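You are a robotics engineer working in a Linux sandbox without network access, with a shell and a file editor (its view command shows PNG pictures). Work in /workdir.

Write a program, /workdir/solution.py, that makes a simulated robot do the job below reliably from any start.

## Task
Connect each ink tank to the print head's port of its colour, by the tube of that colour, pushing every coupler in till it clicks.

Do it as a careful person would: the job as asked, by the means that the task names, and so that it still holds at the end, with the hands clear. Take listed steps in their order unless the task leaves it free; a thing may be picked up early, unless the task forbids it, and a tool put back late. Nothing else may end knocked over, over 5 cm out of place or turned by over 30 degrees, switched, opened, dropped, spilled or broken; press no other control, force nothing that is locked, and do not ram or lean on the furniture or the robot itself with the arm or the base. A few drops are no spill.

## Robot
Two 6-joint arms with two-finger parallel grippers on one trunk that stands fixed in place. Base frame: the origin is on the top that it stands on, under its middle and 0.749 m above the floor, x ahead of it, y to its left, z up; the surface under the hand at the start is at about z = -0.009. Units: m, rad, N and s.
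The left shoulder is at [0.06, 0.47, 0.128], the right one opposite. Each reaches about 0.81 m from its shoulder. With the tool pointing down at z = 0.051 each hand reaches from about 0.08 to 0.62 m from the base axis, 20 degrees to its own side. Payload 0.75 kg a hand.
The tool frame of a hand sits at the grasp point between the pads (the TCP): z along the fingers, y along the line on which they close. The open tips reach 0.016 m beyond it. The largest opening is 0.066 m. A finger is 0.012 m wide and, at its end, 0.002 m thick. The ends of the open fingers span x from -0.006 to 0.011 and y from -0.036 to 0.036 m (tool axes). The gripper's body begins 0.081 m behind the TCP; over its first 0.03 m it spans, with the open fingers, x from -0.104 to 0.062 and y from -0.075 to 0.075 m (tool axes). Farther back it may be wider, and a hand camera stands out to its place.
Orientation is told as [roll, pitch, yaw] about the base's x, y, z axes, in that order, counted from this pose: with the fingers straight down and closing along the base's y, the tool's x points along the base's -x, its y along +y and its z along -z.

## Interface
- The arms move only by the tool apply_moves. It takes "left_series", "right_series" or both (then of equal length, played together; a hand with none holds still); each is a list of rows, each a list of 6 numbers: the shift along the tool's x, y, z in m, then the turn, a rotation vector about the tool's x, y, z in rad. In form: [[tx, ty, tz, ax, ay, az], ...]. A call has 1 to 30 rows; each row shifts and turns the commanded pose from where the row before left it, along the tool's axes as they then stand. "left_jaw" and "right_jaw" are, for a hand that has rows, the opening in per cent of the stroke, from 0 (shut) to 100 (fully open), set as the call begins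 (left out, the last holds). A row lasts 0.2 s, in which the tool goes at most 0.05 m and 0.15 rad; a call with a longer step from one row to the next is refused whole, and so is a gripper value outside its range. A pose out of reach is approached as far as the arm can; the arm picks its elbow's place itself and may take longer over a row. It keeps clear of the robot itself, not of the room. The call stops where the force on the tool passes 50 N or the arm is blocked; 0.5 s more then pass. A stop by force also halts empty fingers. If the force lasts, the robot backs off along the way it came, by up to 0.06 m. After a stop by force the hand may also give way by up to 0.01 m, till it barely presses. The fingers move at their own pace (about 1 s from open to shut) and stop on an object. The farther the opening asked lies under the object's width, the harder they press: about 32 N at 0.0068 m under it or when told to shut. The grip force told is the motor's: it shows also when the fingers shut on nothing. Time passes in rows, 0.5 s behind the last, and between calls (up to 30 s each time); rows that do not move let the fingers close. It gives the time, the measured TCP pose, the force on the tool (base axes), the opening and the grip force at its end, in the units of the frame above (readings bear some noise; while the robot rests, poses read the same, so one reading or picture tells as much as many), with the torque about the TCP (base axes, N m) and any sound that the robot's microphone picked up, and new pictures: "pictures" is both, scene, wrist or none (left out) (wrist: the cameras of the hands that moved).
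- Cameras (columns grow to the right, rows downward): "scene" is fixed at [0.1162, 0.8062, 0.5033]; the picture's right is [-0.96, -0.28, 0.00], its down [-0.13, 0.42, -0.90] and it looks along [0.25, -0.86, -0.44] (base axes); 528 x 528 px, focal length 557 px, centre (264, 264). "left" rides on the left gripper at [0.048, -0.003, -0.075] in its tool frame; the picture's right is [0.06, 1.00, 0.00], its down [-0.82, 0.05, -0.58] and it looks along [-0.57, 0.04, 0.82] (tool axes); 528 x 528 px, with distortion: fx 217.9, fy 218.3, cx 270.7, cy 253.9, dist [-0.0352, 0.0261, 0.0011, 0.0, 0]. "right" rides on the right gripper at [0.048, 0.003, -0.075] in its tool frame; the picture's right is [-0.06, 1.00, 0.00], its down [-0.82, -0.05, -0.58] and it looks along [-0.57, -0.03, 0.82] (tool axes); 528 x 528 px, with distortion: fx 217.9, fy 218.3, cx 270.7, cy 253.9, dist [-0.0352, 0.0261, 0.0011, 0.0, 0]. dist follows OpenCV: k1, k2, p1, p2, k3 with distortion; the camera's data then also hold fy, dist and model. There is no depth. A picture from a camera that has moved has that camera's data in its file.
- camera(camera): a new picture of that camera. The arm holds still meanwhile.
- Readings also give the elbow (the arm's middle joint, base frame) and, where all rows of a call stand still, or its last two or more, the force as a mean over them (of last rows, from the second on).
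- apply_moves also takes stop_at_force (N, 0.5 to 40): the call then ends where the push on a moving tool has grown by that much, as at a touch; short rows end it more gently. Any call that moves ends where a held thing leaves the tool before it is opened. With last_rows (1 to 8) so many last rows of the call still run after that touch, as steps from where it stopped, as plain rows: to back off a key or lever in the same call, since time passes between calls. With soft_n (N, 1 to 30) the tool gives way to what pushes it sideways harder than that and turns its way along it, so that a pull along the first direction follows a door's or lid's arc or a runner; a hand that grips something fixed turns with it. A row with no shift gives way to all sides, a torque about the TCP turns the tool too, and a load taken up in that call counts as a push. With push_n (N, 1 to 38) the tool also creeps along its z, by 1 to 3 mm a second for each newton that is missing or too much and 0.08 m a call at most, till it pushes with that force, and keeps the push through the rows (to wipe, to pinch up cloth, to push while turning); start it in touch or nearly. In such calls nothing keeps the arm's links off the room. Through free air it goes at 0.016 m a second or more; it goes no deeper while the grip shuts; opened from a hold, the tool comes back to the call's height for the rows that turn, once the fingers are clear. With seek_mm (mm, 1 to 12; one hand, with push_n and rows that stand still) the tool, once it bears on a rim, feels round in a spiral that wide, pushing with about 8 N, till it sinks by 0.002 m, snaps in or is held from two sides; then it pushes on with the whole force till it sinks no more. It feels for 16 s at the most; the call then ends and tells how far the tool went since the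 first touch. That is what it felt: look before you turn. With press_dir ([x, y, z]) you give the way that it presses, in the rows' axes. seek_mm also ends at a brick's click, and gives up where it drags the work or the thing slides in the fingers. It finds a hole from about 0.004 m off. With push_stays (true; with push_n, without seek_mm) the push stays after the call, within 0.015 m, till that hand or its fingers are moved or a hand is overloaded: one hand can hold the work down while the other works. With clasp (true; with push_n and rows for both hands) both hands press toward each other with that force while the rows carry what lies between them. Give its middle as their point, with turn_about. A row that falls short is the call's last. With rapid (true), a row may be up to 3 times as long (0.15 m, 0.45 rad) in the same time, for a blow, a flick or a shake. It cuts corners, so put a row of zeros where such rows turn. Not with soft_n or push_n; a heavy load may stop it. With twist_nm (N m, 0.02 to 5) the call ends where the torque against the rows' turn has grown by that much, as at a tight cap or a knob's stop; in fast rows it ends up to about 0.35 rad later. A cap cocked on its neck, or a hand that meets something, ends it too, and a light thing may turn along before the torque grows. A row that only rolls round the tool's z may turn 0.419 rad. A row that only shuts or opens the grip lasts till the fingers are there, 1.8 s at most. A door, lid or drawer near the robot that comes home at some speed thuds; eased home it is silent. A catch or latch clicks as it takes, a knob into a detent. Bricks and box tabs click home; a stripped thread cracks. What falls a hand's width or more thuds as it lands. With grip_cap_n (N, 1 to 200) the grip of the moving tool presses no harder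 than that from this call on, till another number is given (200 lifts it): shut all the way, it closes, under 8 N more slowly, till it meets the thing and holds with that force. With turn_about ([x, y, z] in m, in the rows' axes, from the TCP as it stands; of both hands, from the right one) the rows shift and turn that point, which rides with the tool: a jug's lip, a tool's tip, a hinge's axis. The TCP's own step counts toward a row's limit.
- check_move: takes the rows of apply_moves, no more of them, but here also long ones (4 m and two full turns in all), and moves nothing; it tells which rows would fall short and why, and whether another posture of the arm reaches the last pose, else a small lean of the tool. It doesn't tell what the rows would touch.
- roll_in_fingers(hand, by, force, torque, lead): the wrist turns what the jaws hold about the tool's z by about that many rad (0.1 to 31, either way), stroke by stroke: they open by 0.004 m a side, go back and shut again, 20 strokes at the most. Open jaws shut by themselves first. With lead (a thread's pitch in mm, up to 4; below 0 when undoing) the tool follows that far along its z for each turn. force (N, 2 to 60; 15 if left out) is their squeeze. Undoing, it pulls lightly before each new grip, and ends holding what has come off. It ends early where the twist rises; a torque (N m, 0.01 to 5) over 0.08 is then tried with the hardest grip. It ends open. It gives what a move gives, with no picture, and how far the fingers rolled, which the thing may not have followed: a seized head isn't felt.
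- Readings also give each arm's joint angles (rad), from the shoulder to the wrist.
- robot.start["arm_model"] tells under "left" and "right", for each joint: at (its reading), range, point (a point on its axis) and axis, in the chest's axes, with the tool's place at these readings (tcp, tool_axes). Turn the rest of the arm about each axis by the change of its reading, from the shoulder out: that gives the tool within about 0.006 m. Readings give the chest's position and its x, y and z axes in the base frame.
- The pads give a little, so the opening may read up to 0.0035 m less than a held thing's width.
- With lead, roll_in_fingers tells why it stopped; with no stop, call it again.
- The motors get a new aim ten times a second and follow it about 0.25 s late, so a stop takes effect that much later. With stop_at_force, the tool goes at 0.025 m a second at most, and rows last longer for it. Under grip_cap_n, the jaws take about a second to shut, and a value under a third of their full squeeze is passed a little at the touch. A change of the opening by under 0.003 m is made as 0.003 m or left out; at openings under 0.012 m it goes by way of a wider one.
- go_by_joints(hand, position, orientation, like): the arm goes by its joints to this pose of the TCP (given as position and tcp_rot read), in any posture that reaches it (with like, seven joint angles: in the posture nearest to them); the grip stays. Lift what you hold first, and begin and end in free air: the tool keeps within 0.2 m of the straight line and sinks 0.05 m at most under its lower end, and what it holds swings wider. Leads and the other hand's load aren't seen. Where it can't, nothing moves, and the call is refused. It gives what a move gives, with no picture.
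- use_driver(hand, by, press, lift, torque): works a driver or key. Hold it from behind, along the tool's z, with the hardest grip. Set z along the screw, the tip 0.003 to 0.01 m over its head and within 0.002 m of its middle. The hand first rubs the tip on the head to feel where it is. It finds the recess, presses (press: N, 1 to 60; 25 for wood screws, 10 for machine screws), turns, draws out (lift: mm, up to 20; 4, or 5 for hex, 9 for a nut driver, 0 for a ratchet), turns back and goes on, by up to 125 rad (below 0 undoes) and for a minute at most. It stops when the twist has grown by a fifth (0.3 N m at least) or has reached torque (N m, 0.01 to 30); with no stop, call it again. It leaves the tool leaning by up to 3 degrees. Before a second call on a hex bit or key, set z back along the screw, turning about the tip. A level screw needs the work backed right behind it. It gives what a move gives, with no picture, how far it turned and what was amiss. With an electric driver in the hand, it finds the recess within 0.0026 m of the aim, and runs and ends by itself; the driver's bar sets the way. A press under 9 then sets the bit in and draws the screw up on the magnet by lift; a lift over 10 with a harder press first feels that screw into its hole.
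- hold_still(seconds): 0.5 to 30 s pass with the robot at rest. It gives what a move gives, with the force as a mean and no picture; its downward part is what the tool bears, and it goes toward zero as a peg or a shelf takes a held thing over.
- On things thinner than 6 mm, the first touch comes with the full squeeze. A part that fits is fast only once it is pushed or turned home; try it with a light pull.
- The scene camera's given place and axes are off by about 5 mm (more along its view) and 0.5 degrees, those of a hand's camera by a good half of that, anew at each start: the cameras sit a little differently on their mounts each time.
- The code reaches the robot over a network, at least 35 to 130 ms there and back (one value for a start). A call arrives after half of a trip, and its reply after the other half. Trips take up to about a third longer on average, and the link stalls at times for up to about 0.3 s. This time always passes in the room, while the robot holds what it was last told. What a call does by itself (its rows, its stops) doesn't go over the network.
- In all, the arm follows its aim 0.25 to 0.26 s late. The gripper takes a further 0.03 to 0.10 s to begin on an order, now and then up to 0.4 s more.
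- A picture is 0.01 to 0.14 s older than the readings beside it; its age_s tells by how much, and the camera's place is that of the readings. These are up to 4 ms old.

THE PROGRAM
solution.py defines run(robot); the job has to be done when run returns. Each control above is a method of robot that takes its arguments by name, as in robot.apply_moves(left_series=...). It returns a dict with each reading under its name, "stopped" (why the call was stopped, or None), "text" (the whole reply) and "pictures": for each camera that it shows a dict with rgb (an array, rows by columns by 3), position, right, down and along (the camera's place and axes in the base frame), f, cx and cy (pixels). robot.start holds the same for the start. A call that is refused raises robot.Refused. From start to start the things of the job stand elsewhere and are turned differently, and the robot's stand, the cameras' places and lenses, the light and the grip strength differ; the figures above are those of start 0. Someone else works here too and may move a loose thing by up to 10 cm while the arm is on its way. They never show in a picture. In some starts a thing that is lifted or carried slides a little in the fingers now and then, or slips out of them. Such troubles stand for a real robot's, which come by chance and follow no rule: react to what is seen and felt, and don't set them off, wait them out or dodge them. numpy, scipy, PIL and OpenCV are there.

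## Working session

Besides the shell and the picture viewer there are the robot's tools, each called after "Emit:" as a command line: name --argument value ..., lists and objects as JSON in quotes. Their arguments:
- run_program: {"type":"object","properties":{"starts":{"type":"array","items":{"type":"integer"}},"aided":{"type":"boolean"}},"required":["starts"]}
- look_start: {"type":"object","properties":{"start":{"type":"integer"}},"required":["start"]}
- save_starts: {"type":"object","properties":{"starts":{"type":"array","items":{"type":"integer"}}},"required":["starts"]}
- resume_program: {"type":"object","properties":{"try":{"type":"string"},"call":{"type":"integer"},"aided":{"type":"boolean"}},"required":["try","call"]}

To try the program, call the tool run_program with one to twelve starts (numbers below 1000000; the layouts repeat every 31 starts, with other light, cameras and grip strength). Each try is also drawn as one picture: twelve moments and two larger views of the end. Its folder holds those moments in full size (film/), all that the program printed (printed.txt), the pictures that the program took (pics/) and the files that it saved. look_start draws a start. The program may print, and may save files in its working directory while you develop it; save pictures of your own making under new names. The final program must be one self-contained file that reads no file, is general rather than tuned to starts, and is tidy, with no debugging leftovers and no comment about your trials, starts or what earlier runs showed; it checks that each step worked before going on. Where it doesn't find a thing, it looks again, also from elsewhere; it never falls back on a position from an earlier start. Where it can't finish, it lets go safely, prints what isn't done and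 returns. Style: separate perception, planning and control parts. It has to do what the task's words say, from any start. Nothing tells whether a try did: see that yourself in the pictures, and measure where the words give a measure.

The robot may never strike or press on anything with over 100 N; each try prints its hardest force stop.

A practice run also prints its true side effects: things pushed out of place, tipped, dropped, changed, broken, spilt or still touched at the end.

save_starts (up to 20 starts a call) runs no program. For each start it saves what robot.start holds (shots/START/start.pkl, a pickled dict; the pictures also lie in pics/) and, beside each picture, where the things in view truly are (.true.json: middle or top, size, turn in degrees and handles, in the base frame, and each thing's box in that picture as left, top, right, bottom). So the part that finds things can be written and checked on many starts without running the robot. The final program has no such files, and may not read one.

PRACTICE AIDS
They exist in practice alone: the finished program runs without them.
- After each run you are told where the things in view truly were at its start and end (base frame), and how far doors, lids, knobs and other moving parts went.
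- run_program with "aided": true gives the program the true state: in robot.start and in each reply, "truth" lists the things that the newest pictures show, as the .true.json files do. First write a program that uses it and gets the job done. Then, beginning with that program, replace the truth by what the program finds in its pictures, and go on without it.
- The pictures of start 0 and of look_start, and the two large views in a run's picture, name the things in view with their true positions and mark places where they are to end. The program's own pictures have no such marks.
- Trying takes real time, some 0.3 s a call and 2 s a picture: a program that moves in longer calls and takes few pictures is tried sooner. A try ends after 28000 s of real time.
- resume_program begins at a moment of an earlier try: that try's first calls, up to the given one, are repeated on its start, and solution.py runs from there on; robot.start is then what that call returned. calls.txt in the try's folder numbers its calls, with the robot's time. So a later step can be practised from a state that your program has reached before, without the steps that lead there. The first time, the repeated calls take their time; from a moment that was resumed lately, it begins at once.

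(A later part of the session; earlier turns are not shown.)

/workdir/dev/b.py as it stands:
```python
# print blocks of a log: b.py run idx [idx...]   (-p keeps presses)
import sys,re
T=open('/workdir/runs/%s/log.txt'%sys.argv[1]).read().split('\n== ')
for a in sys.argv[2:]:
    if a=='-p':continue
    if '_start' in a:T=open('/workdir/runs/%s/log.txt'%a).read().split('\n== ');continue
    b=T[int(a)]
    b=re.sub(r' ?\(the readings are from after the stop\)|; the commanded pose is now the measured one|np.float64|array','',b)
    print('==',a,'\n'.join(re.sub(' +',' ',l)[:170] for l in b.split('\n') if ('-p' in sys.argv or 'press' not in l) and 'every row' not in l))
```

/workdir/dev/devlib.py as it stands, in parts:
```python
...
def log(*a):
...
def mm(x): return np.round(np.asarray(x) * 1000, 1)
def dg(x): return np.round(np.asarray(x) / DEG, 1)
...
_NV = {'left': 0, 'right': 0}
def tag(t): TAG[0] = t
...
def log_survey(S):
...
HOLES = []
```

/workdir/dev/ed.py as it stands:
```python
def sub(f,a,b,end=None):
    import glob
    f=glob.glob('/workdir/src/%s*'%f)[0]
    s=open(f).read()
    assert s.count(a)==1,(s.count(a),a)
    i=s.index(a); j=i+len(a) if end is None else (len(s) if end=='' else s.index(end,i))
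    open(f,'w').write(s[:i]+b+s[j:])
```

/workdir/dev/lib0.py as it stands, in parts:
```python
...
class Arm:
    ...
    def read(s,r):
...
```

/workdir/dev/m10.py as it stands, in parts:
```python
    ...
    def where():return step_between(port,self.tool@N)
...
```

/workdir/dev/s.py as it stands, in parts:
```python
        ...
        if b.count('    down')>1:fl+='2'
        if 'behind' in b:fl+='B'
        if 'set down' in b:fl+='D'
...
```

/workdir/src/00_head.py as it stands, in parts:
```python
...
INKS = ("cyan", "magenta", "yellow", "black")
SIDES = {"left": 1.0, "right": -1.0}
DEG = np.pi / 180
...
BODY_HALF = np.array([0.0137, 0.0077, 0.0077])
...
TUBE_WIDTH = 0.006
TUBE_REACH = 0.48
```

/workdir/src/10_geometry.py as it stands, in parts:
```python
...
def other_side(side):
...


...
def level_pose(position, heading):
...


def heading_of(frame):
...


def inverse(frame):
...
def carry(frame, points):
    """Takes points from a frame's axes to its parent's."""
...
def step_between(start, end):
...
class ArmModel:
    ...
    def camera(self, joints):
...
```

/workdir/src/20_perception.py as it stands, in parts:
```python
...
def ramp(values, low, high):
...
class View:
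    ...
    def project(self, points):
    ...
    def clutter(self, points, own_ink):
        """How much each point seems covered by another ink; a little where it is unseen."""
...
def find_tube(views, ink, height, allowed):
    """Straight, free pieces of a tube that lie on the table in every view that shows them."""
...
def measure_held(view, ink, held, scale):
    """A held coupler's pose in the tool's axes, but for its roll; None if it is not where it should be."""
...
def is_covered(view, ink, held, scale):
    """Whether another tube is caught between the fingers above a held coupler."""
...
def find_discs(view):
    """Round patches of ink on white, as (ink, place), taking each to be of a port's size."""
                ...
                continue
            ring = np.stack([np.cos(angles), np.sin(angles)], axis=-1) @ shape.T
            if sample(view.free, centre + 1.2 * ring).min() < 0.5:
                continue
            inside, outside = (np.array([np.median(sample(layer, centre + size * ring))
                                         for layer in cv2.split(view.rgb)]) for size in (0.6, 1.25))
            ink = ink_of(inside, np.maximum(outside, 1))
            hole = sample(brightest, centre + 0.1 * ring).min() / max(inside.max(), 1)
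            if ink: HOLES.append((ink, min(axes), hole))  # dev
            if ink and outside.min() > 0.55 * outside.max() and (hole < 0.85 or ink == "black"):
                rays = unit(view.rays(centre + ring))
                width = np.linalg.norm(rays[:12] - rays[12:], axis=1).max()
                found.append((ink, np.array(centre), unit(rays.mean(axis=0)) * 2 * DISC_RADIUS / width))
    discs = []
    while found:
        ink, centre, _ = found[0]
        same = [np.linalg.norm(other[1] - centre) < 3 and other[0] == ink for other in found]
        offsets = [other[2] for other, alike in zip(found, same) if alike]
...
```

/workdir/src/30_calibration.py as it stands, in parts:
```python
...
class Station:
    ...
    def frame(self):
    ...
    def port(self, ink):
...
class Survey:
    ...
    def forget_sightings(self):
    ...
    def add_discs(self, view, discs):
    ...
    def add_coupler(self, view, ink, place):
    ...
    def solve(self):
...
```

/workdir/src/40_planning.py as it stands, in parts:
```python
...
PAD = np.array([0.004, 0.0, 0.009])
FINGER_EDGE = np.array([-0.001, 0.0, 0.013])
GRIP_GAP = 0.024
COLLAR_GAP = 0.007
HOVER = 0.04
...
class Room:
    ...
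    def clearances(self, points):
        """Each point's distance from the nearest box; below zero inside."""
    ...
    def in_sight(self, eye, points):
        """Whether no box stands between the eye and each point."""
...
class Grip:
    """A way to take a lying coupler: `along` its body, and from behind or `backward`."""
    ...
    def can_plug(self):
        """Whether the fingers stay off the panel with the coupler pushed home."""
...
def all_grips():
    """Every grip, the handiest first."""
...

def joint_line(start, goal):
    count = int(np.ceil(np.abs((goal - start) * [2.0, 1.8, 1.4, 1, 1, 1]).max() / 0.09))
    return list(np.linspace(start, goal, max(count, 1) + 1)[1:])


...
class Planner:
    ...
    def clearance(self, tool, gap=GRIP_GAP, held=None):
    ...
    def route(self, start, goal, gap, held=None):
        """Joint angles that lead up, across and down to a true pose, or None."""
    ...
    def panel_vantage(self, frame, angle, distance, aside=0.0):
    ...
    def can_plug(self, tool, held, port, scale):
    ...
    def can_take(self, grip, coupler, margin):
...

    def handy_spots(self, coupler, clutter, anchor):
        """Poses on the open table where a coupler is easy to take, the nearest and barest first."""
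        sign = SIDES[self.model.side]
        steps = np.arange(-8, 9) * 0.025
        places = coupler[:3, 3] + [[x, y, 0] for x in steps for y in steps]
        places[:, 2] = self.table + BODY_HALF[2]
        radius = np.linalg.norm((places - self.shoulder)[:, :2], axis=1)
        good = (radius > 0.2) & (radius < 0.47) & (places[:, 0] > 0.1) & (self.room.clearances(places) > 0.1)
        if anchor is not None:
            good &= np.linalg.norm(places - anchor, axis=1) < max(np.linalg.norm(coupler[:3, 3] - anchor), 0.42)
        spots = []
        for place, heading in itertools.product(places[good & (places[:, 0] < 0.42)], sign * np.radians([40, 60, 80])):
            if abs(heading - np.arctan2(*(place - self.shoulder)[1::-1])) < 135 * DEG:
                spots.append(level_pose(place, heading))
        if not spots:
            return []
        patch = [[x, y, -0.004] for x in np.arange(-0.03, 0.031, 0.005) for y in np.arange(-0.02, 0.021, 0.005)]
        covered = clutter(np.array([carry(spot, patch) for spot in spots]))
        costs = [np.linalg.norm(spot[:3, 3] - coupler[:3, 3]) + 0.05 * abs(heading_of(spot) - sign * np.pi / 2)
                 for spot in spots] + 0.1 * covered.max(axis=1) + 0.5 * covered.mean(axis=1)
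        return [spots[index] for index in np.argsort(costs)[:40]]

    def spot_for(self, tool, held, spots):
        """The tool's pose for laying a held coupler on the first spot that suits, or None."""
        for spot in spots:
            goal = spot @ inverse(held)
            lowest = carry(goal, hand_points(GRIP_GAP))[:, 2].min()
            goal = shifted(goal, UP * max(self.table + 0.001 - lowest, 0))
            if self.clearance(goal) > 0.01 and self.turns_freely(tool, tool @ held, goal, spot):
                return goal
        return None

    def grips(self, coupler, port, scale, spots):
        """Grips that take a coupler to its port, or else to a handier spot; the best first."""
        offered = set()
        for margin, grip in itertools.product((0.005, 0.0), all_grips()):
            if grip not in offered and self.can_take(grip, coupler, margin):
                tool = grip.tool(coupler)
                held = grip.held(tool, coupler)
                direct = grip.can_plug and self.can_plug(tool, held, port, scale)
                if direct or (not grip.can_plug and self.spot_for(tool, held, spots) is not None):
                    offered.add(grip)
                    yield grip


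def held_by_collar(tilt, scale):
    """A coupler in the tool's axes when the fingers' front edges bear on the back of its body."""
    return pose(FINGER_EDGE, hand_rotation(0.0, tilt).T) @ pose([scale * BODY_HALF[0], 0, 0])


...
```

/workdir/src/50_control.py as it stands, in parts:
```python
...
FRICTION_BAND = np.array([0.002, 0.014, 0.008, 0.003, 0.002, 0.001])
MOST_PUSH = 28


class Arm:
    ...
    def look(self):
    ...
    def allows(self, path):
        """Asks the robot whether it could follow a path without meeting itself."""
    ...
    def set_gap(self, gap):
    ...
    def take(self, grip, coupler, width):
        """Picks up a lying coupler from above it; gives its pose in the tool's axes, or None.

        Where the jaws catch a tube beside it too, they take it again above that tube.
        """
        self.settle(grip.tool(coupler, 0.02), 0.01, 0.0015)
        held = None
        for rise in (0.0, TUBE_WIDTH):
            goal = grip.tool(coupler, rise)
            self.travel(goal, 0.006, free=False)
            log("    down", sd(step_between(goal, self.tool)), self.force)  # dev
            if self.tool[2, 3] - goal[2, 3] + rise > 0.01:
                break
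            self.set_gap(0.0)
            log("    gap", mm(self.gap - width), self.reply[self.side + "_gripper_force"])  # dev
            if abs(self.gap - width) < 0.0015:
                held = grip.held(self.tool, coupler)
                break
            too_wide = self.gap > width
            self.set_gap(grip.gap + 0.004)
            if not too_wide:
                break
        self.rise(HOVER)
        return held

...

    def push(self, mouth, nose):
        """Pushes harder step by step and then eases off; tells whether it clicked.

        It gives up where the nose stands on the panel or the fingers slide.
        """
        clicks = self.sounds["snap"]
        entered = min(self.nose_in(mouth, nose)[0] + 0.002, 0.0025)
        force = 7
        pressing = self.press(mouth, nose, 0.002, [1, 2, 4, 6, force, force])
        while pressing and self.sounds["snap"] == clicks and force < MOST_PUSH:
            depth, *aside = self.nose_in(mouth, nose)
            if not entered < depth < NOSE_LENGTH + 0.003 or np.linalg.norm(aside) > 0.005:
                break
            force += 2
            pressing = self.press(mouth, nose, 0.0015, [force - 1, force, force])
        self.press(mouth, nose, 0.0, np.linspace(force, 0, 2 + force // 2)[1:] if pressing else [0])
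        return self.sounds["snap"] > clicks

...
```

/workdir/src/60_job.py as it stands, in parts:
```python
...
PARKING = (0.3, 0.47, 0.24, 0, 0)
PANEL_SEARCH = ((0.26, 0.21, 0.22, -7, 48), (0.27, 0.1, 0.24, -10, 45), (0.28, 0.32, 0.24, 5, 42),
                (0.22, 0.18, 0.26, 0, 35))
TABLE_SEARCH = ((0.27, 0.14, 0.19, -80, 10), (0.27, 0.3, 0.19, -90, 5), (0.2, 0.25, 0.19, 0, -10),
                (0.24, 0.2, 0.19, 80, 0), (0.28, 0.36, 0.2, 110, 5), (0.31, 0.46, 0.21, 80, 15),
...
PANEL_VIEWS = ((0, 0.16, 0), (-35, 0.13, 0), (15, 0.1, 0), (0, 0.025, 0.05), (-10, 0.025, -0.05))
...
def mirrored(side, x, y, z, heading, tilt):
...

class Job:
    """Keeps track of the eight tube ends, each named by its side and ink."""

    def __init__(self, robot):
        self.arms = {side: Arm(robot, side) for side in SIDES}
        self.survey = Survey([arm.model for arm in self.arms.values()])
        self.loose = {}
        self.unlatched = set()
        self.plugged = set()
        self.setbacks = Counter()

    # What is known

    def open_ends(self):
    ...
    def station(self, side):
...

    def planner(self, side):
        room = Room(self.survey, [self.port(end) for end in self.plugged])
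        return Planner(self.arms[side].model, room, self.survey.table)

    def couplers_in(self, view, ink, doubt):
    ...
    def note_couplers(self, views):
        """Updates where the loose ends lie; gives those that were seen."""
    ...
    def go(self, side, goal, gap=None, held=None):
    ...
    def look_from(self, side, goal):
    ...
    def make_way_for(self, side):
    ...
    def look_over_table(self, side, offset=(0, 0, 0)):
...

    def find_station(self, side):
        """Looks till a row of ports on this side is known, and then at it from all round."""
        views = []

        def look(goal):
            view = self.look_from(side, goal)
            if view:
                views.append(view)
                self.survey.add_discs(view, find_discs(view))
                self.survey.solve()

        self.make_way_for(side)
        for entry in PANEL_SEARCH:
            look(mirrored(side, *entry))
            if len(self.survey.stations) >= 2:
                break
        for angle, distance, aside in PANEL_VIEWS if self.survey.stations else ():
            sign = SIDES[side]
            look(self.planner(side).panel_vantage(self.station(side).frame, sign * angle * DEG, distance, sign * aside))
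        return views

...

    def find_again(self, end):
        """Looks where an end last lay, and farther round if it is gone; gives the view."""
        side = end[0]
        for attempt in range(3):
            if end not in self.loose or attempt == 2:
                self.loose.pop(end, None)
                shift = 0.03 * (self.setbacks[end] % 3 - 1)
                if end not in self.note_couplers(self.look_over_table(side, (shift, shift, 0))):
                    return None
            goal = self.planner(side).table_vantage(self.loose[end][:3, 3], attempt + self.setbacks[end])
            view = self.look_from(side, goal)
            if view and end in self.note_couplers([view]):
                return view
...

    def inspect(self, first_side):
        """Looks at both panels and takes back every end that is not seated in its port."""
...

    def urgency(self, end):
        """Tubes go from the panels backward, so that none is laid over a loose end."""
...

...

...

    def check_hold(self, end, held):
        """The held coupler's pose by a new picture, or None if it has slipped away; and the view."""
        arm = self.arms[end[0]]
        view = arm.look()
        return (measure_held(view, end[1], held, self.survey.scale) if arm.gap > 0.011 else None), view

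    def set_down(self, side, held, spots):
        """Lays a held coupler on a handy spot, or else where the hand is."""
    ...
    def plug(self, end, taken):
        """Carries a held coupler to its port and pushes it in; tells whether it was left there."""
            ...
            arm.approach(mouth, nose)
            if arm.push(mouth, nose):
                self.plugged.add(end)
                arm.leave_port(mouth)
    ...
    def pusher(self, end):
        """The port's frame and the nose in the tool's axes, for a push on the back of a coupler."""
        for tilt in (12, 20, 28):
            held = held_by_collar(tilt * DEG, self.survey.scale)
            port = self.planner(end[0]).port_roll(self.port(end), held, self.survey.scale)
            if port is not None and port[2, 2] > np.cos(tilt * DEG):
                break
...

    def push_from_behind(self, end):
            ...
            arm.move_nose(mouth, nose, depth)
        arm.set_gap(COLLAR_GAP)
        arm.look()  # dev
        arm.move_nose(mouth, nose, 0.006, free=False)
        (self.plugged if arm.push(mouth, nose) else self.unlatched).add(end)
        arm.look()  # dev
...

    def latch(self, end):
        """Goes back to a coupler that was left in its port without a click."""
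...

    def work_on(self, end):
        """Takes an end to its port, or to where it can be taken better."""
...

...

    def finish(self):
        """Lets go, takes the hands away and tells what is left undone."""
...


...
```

```bash
cd /workdir && python - <<'E'
exec(open('dev/ed.py').read())
sub('20','(hole < 0.85 or','(hole < 0.75 or')
sub('20','''            if ink: HOLES.append((ink, min(axes), hole))  # dev
''','')
# planning
sub('40','FINGER_EDGE = np.array([-0.001, 0.0, 0.013])','FINGER_EDGE = np.array([-0.004, 0.0, 0.012])')
sub('40','def joint_line','''def hanging_line(port, far_port):
    """Seen from above, the half of a connected tube that is nearer to a port."""
    knots = np.vstack([carry(port, [[0, 0, 0], [-0.17, 0, 0]]), carry(far_port, [[-0.17, 0, 0], [0, 0, 0]])])
    share = np.linspace(0, 0.5, 26)[:, None]
    return ([1, 3, 3, 1] * share ** np.arange(4) * (1 - share) ** np.arange(4)[::-1]) @ knots[:, :2]


def overhang(line, places):
    """How much a hanging tube is in the way of taking things: 1 by its port, less farther out."""
    by_port = np.linalg.norm(line - line[0], axis=1) < 0.05
    radius = np.where(by_port, 0.08, 0.045)
    distances = np.linalg.norm(np.asarray(places)[..., None, :2] - line, axis=-1)
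    return np.max(np.where(by_port, 1.0, 0.3) * ramp(distances / radius, 1.0, 0.4), axis=-1)


def joint_line''')
sub('40','    def handy_spots','''    def handy_spots(self, coupler, clutter, lines, anchor, least_move):
        """Poses on the open table where a coupler is easy to take, the nearest and barest first."""
        sign = SIDES[self.model.side]
        steps = np.arange(-8, 9) * 0.025
        places = coupler[:3, 3] + [[x, y, 0] for x in steps for y in steps if np.hypot(x, y) >= least_move]
        places[:, 2] = self.table + BODY_HALF[2]
        radius = np.linalg.norm((places - self.shoulder)[:, :2], axis=1)
        good = (radius > 0.2) & (radius < 0.47) & (places[:, 0] > 0.1) & (self.room.clearances(places) > 0.1)
        good &= (places[:, 0] < 0.42) & (sign * places[:, 1] < 0.48) & (np.linalg.norm(places, axis=1) > 0.2)
        if anchor is not None:
            good &= np.linalg.norm(places - anchor, axis=1) < max(np.linalg.norm(coupler[:3, 3] - anchor), 0.38)
        spots = []
        for place, heading in itertools.product(places[good], sign * np.radians([40, 60, 80])):
            if abs(heading - np.arctan2(*(place - self.shoulder)[1::-1])) < 135 * DEG:
                spots.append(level_pose(place, heading))
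        if not spots:
            return []
        patch = [[x, y, -0.004] for x in np.arange(-0.03, 0.031, 0.005) for y in np.arange(-0.02, 0.021, 0.005)]
        covered = clutter(np.array([carry(spot, patch) for spot in spots]))
        costs = [np.linalg.norm(spot[:3, 3] - coupler[:3, 3]) + 0.05 * abs(heading_of(spot) - sign * np.pi / 2)
                 + 0.2 * max(overhang(line, spot[:3, 3]) for line in lines) for spot in spots]
        return [spots[index] for index in np.argsort(costs + 0.1 * covered.max(axis=1) + 0.5 * covered.mean(axis=1))[:40]]

''','    def spot_for')
sub('40','direct = grip.can_plug and self.can_plug(tool, held, port, scale)\n                if direct or (not grip.can_plug and self.spot_for(tool, held, spots) is not None):',
 '''direct = port is not None and grip.can_plug
                if self.can_plug(tool, held, port, scale) if direct else self.spot_for(tool, held, spots) is not None:''')
sub('40','    def grips(self','''    def grips(self, coupler, spots, port, scale):
        """Grips that take a coupler to its port, if one is given, or else to a handier spot; the best first."""
        offered = set()
        for margin, direct, grip in itertools.product((0.005, 0.0), (True, False), all_grips()):
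            if grip in offered or (direct and not (port is not None and grip.can_plug)):
                continue
            if self.can_take(grip, coupler, margin):
                tool = grip.tool(coupler)
                held = grip.held(tool, coupler)
                if self.can_plug(tool, held, port, scale) if direct else self.spot_for(tool, held, spots) is not None:
                    offered.add(grip)
                    yield grip


''','def held_by_collar')

# control
sub('50','if abs(self.gap - width) < 0.0015:','if width - 0.0015 < self.gap < 1.28 * width:')
sub('50','    def push(self, mouth, nose):','    def push(self, mouth, nose, most):')
sub('50','''        while pressing and self.sounds["snap"] == clicks and force < MOST_PUSH:''','''        while pressing and self.sounds["snap"] == clicks and max(1.5 * force, np.linalg.norm(self.force)) < most:''')
sub('50','MOST_PUSH = 28\n','')

# job
sub('60','PANEL_SEARCH = (','''PANEL_SEARCH = ((0.24, 0.21, 0.22, -7, 40), (0.25, 0.1, 0.24, -10, 34), (0.26, 0.32, 0.24, 5, 34),
                (0.24, 0.18, 0.22, 0, 48), (0.22, 0.25, 0.26, 0, 25))
''','TABLE_SEARCH = ')
sub('60','    def find_station(self','''    def look_at_panel(self, side):
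        """Looks till both rows of ports are known, and then at this side's from all round."""
        self.make_way_for(side)
        sign, views = SIDES[side], []
        search, close = list(PANEL_SEARCH), list(PANEL_VIEWS)
        while close:
            if views and len(self.survey.stations) == 2:
                angle, distance, aside = close.pop(0)
                goal = self.planner(side).panel_vantage(self.station(side).frame, sign * angle * DEG, distance, sign * aside)
            elif search:
                goal = mirrored(side, *search.pop(0))
            else:
                return None
            view = self.look_from(side, goal)
            if view:
                views.append(view)
                self.survey.add_discs(view, find_discs(view))
                self.survey.solve()
        return views

    def survey_table(self):
        """Finds the stations and the loose ends, and calibrates the arms on them; tells whether it could."""
        surveys = {}
        for side in 2 * list(SIDES):
            tag("panel")  # dev
            views = None if side in surveys else self.look_at_panel(side)
            tag("table")  # dev
            if views:
                surveys[side] = views + self.look_over_table(side)
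        views = sum(surveys.values(), [])
        for doubt in (0.01, 0.003):
            if len(surveys) < 2 or len(self.survey.stations) < 2:
                return False
            self.survey.forget_sightings()
            for view in views:
                view.place()
                self.survey.add_discs(view, find_discs(view))
            for view, ink in itertools.product(views, INKS):
                for fit in self.couplers_in(view, ink, doubt):
                    if fit.support > 0.85 and fit.merit > 0.85:
                        self.survey.add_coupler(view, ink, fit.frame[:3, 3])
            self.survey.solve()
        for view in views:
            view.place()
        log_survey(self.survey)  # dev
        self.note_couplers(views)
        return True

''','    def find_again')
sub('60','    def urgency(self','''    def in_the_way(self, end):
        """For the other tubes' loose ends, how much this end would hinder taking them once it is plugged."""
        line = self.hanging_line(end)
        return {other: overhang(line, frame[:3, 3]) for other, frame in self.loose.items() if other[1] != end[1]}

    def cost(self, end):
        """Ends go from the panels backward, first those that neither cover nor drag another."""
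        def from_panel(which):
            return -carry(inverse(self.port(which)), self.loose[which][:3, 3])[0] if which in self.loose else 0.3

        if end in self.unlatched:
            return -1.0
        cost = 0.6 * sum(self.in_the_way(end).values()) + 0.1 * from_panel(end) + 0.1 * max(self.setbacks[end] - 1, 0)
        if mate(end) not in self.plugged:
            cost += 0.05 + (from_panel(end) + from_panel(mate(end))) / 2
        if mate(end) in self.loose:
            cost += 0.5 * max(np.linalg.norm((self.port(end) - self.loose[mate(end)])[:3, 3]) - TUBE_REACH, 0)
        return cost

    def spots_for(self, end, frame, view, least_move=0.0):
        anchor = self.port(mate(end))[:3, 3] if mate(end) in self.plugged | self.unlatched else None
        lines = [self.hanging_line((end[0], ink)) for ink in INKS if ink != end[1]]
        return self.planner(end[0]).handy_spots(frame, lambda points: view.clutter(points, end[1]), lines, anchor, least_move)

    def choose_grip(self, end, frame, grips):
        """The first grip that has not failed there before and that the arm can get to."""
        arm, planner = self.arms[end[0]], self.planner(end[0])
        failed = [grip for grip, place in self.failed_grips if np.linalg.norm(place - frame[:3, 3]) < 0.015]
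        for grip in itertools.islice((grip for grip in grips if grip not in failed), 60):
            path = planner.route(arm.joints, grip.tool(frame), grip.gap)
            if path is not None and arm.allows(path):
                log("    grip", dg(grip.tilt), dg(grip.lean), grip.backward, "clear", mm(planner.clearance(grip.tool(frame))))  # dev
                if abs(arm.gap - grip.gap) > 0.003:
                    arm.set_gap(grip.gap)
                return grip
        log("    no grip")  # dev
        return None

    def hover_over(self, end, spots, port):
        """Brings the hand over an end, ready to take it; gives the grip, or None."""
        side = end[0]
        planner = self.planner(side)
        for _ in range(3):
            coupler = self.loose[end]
            grip = self.choose_grip(end, coupler, planner.grips(coupler, spots, port, self.survey.scale))
            if grip is None:
                self.stuck.add(end)
                return None
            if not self.go(side, grip.tool(coupler, HOVER)) or end not in self.note_couplers([self.arms[side].look()]):
                self.failed_grips.append((grip, coupler[:3, 3]))
                return None
            moved = step_between(coupler, self.loose[end])
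            if np.linalg.norm(moved[:3]) < 0.02 and abs(moved[5]) < 0.4 and planner.can_take(grip, self.loose[end], -0.001):
                return grip
        return None

''','    def check_hold')
sub('60','''        return (measure_held(view, end[1], held, self.survey.scale) if arm.gap > 0.011 else None), view
''','''        measured = measure_held(view, end[1], held, self.survey.scale) if arm.gap > 0.011 else None
        return (None if measured is None or is_covered(view, end[1], measured, self.survey.scale) else measured), view
''')
sub('60','or None if it has slipped away; and the view.','or None if it is not held well; and the view.')
sub('60','if arm.push(mouth, nose):\n','if arm.push(mouth, nose, most=36):\n')
sub('60','arm.push(mouth, nose) else','arm.push(mouth, nose, most=45) else')
sub('60','for tilt in (12, 20, 28):','for tilt in (22, 30, 14):')
sub('60','if port is not None and port[2, 2] > np.cos(tilt * DEG):','if port is not None:')
sub('60','''        arm.set_gap(COLLAR_GAP)
        arm.look()  # dev
''','''        arm.set_gap(COLLAR_GAP)
''')
sub('60','    def work_on(self','''    def work_on(self, end, port):
        """Takes an end to its port, if one is given and can be reached, or else to where it is easier to take."""
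        side = end[0]
        arm, scale = self.arms[side], self.survey.scale
        self.make_way_for(side)
        tag("find")  # dev
        view = self.find_again(end)
        if view is None:
            self.stuck.add(end)
            return
        spots = self.spots_for(end, self.loose[end], view, 0.03)
        tag("hover")  # dev
        grip = self.hover_over(end, spots, port)
        if grip is None:
            return
        tag("take")  # dev
        taken = arm.take(grip, self.loose[end], 2 * scale * BODY_HALF[1])
        if taken is None:
            self.failed_grips.append((grip, self.loose[end][:3, 3]))
            return
        held, _ = self.check_hold(end, taken)
        tag("plug")  # dev
        ready = held is not None and port is not None and grip.can_plug
        if ready and self.planner(side).can_plug(arm.tool, held, port, scale) and self.plug(end, taken):
            del self.loose[end]
        else:
            held = taken if held is None else held
            self.set_down(side, held, spots)
            self.loose[end] = level_pose([*arm.tool[:2, 3], self.survey.rest_height], heading_of(arm.tool @ held))

    def tug(self, end):
        """Moves an end that cannot be found or taken, by its tube."""
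        side, ink = end
        arm, planner = self.arms[side], self.planner(side)
        self.stuck.remove(end)
        tag("tug")  # dev
        views = self.look_over_table(side)
        if end not in self.loose and end in self.note_couplers(views):
            return
        tip = self.loose[end][:3, 3] if end in self.loose else np.array([0.25, SIDES[side], 0])
        pieces = find_tube(views, ink, self.survey.table + TUBE_WIDTH / 2,
                           lambda view, places: planner.room.in_sight(view.camera[:3, 3], places))
        pieces.sort(key=lambda piece: abs(np.linalg.norm(piece[:3, 3] - tip) - 0.07))
        log("    tug", len(pieces))  # dev
        for piece in pieces[::8][:20]:
            toward = np.dot(piece[:3, 0], tip - piece[:3, 3]) > 0
            piece = level_pose([*piece[:2, 3], self.survey.rest_height - 0.001], heading_of(piece) + np.pi * (not toward))
            view = min(views, key=lambda view: np.linalg.norm(view.project(piece[:3, 3]) - view.centre * [1, 0.5]))
            spots = self.spots_for(end, piece, view, 0.07)
            grip = self.choose_grip(end, piece, planner.tube_grips(piece, spots))
            if grip is not None and self.go(side, grip.tool(piece, HOVER)):
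                log("    piece", mm(piece[:3, 3]), dg(heading_of(piece))); arm.look()  # dev
                self.failed_grips.append((grip, piece[:3, 3]))
                held = arm.take(grip, piece, self.survey.scale * TUBE_WIDTH)
                if held is not None:
                    self.set_down(side, held, spots)
                    self.loose.pop(end, None)
                return

    def step(self, end):
        """Does whatever brings an end nearer to being connected."""
        blockers = [other for other, share in self.in_the_way(end).items() if share > 0.5 and self.setbacks[other] < 4]
        if end in self.unlatched:
            self.latch(end)
        elif end in self.stuck:
            self.tug(end)
        elif blockers:
            end = blockers[0]
            log("    aside", end)  # dev
            self.work_on(end, None)
        else:
            self.work_on(end, self.port(end))
        if end not in self.plugged:
            self.setbacks[end] += 1
            if self.setbacks[end] % 5 == 0 and end not in self.unlatched:
                self.stuck.add(end)

    def connect(self):
        if not self.survey_table():
            return
        for _ in range(60):
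            ends = [end for end in self.open_ends() if self.setbacks[end] < 12]
            if not ends:
                return
            end = min(ends, key=self.cost)
            log("==", end, "t %.0f" % max(a.reply["t"] for a in self.arms.values()), "views", _NV["left"], _NV["right"])  # dev
            self.step(end)
            if not self.open_ends() or any(arm.sounds["pop"] for arm in self.arms.values()):
                self.inspect(end[0])

''','    def finish')
sub('60','''        self.unlatched = set()
''','''        self.stuck = set()
        self.unlatched = set()
''')
sub('60','''        self.setbacks = Counter()
''','''        self.setbacks = Counter()
        self.failed_grips = []
''')
sub('60','''    def planner(self''','''    def hanging_line(self, end):
        return hanging_line(self.port(end), self.port(mate(end)))

    def planner(self''')
sub('60','''class Job:''','''def mate(end):
    """The other end of the same tube."""
    return other_side(end[0]), end[1]


class Job:''')
sub('60','for end in self.plugged])','for end in self.plugged | self.unlatched])')
sub('40','''

def held_by_collar''','''
    def tube_grips(self, piece, spots):
        """Grips that take a piece of tube to one of the spots."""
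        for backward, tilt in itertools.product((False, True), (0, 12, -12, 24)):
            grip = Grip(tilt * DEG, 0.0, backward, 0.0)
            tool = grip.tool(piece)
            if self.can_take(grip, piece, 0.005) and self.spot_for(tool, grip.held(tool, piece), spots) is not None:
                yield grip


def held_by_collar''')
E
sed -i "s/        if 'behind' in b/        if '    tug' in b:fl+='U'\n        if 'aside' in b:fl+='A'\n        if 'covered' in b:fl+='C'\n        if 'behind' in b/" dev/s.py
python dev/b.py 015_start8 3 4 5 7 9 015_start11 8 9 015_start1 5 9| grep -v "disc\|saw" | cut -c1-120
```

```text
== 3 ('right', 'black') t 223 views 18 17
 grip 20.0 0.0 False clear 52.1
 down [-2.3 2.4 -4.3] [-0.2 0.3 0.3] [1.5 2.5 3.1]
 gap -0.3 27.0
 held [ 0.7 -2.2 -7.3] [-0.9 10. -0.7] 0.35 0.43
 set down (([ 174.8, -131.8, 4.2]), (-60.0))
 ! 260.1 right down ["right hand out of reach, approached as far as the arm can: row 1 (row 1: the arm can't take that p
== 4 ('left', 'black') t 262 views 18 20
 ! 264.8 right down ['stopped in row 13 (right hand): the force on the tool passed its limit at 51 N']
 ! 266.6 right down ['stopped in row 6 (right hand): the force on the tool passed its limit at 58 N']
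 grip 20.0 0.0 False clear 37.9
 down [ 0.1 -1.4 -0.5] [0.1 0.1 0. ] [-1. -1.5 6.5]
 gap -0.3 27.1
 held [-1.1 -0. 0.9] [-0.1 -0.3 0.4] 0.69 0.27
 held [-0.5 -0.1 -0. ] [0. 0.3 0.4] 0.62 0.25
 touch [-4.5 -3.4 -0.4]
 ! 307.2 left plug ['stopped in row 3 (left hand): the force on the tool passed its limit at 50 N']
 held [-0.4 -0.1 -0.1] [-0.1 0.3 0.3] 0.62 0.28
 touch [-3.2 -3.3 1.9]
 held [-0.7 -0. 0.5] [-0. -1.7 -0.2] 0.64 0.35
 touch [-3.1 -3.2 -0.2]
 ! 336.2 left plug ['stopped in row 3 (left hand): the force on the tool passed its limit at 50 N']
 held [-2.5 -0.1 0.8] [-0.5 -9.3 0.7] 0.69 0.19
 set down (([222.9, 334.3, 5.2]), (80.0))
== 5 ('left', 'black') t 348 views 25 20
 ! 350.8 right down ['stopped in row 7 (right hand): the force on the tool passed its limit at 52 N']
 ! 353.1 right down ['stopped in row 6 (right hand): the force on the tool passed its limit at 50 N']
 grip 20.0 0.0 False clear 68.5
 down [ 0.5 -1. 0.1] [0. 0.1 0.3] [-2.4 -0.4 13.9]
 gap -0.3 27.2
 held [-0.8 -0.1 0.3] [ 0. -0.7 0.4] 0.66 0.23
 held [-0.7 -0.1 0.2] [ 0.2 -0.3 0.5] 0.64 0.28
 touch [-2.5 -1.1 -1. ]
 ! 388.8 left plug ['stopped in row 2 (left hand): the force on the tool passed its limit at 50 N']
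 seat black [-1.3 0.7 -0. ] [ 2.2 -1.1 -2.7] 0.48 0.15 28
 behind 0.0
== 7 ('right', 'cyan') t 451 views 32 24
 grip 20.0 0.0 False clear 12.9
 down [ 1.7 0.5 -0.3] [-0.2 0.2 -0. ] [0.5 2. 4.4]
 gap -0.3 26.7
 held [-0.9 0.2 1.1] [ 1. -1.1 -0.3] 1.00 0.34
 held [-1. 0.2 1.1] [-0.3 -5.2 -0.5] 1.00 0.28
 touch [ 0.6 -0.3 0.1]
== 9 ('left', 'cyan') t 530 views 35 28
 grip 20.0 0.0 False clear 90.7
 down [ 1. 0.9 -2.2] [ 0. -0.1 0.2] [-0.1 -1.1 3.6]
 gap -0.3 26.8
 held [-1.2 -0.1 0.2] [ 0.1 -0.3 0.4] 0.95 0.32
 held [-1. -0.1 0. ] [ 0.2 -3.6 0.2] 1.00 0.33
 touch [-0. 0.1 -0.1]
== 8 ('right', 'magenta') t 438 views 30 25
 grip 20.0 -18.0 False clear 73.2
 down [-1.7 -2.3 -2.5] [-0.3 0.3 -0.2] [1.2 0.8 2.8]
 gap 1.7 33.2
 down [0.5 0.5 0.7] [ 0.1 0.3 -0. ] [-3.5 -6. 0.7]
 gap 1.2 32.6
 held [-0.6 0.2 1.1] [ 2.9 -2.6 -1.3] 0.62 0.49
 held [0.4 0.2 0.2] [ 3.5 -3.3 -0.9] 0.76 0.61
 touch [1.3 0.1 0.3]
 ! 491.6 right plug ['stopped in row 3 (right hand): the force on the tool passed its limit at 50 N']
 seat magenta [-3.5 -1.1 0.1] [-1.1 3.2 1. ] 0.85 0.54 51
 behind 0.0
 ! 509.3 right plug ['stopped in row 3 (right hand): the force on the tool passed its limit at 50 N']
== 9 ('right', 'magenta') t 513 views 30 32
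 seat magenta [-3. 0.3 0.1] [8.7 0.3 1.6] 0.81 0.44 48
 behind 0.0
 seat magenta [ 0.9 -0.4 0.2] [-2.6 0. 0.5] 0.85 0.44 50
 seat yellow [0.2 1.6 0. ] [-1. -0.9 5.8] 0.68 0.47 40
 seat cyan [0.3 0.1 0. ] [-2.9 -1.2 -0.6] 0.91 0.40 53
 seat black [ 0.6 -1.1 -0.5] [ 3.1 1.4 -3.2] 0.56 0.36 33
 seat black [ 1.7 -0.4 -0.2] [ 6.2 -1.2 0.4] 0.52 0.36 30
 seat magenta [-0.5 -0.3 -0.1] [ 0.3 -1.5 0.9] 0.90 0.51 52
 seat yellow [-0.5 -1. 0. ] [ 7. -1.6 -3.3] 0.68 0.39 40
 seat cyan [ 1.1 0.3 -0.1] [-5.4 -0.2 -1.5] 0.71 0.32 42

== 5 ('left', 'black') t 319 views 21 24
 grip 20.0 0.0 False clear 56.0
== 9 ('right', 'magenta') t 461 views 31 28
 grip 20.0 -26.0 False clear 56.7
 down [-1.4 -2.4 -0.9] [-0. 0.1 -0.3] [0.3 0.2 1.2]
 gap 1.0 33.0
 held [-2.3 0.9 1.5] [ 1.3 4.1 -1.6] 0.50 0.43
 set down (([ 155.5, -116.6, 5.7]), (-60.0))
```

```bash
cd /workdir && wc -l src/*.py && cat dev/build.py dev/ed.py && python dev/build.py && python -c "import ast,sys; ast.parse(open('solution.py').read()); print('ok')" && python -m pyflakes solution.py 2>/dev/null | head
```

```text
   36 src/00_head.py
  147 src/10_geometry.py
  433 src/20_perception.py
  120 src/30_calibration.py
  325 src/40_planning.py
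  198 src/50_control.py
  445 src/60_job.py
 1704 total
import sys,glob
fs=sorted(glob.glob('/workdir/src/*.py'))
if sys.argv[1:]==['final']:
    out=''.join(l for f in fs for l in open(f) if not l.rstrip().endswith('# dev'))
else:
    out=''.join(open(f).read() for f in fs[:1]+['/workdir/dev/devlib.py']+fs[1:]+sys.argv[1:])
compile(out,'solution.py','exec');open('/workdir/solution.py','w').write(out);print(len(out.splitlines()),'lines')
def sub(f,a,b,end=None):
    import glob
    f=glob.glob('/workdir/src/%s*'%f)[0]
    s=open(f).read()
    assert s.count(a)==1,(s.count(a),a)
    i=s.index(a); j=i+len(a) if end is None else (len(s) if end=='' else s.index(end,i))
    open(f,'w').write(s[:i]+b+s[j:])
1737 lines
ok
```

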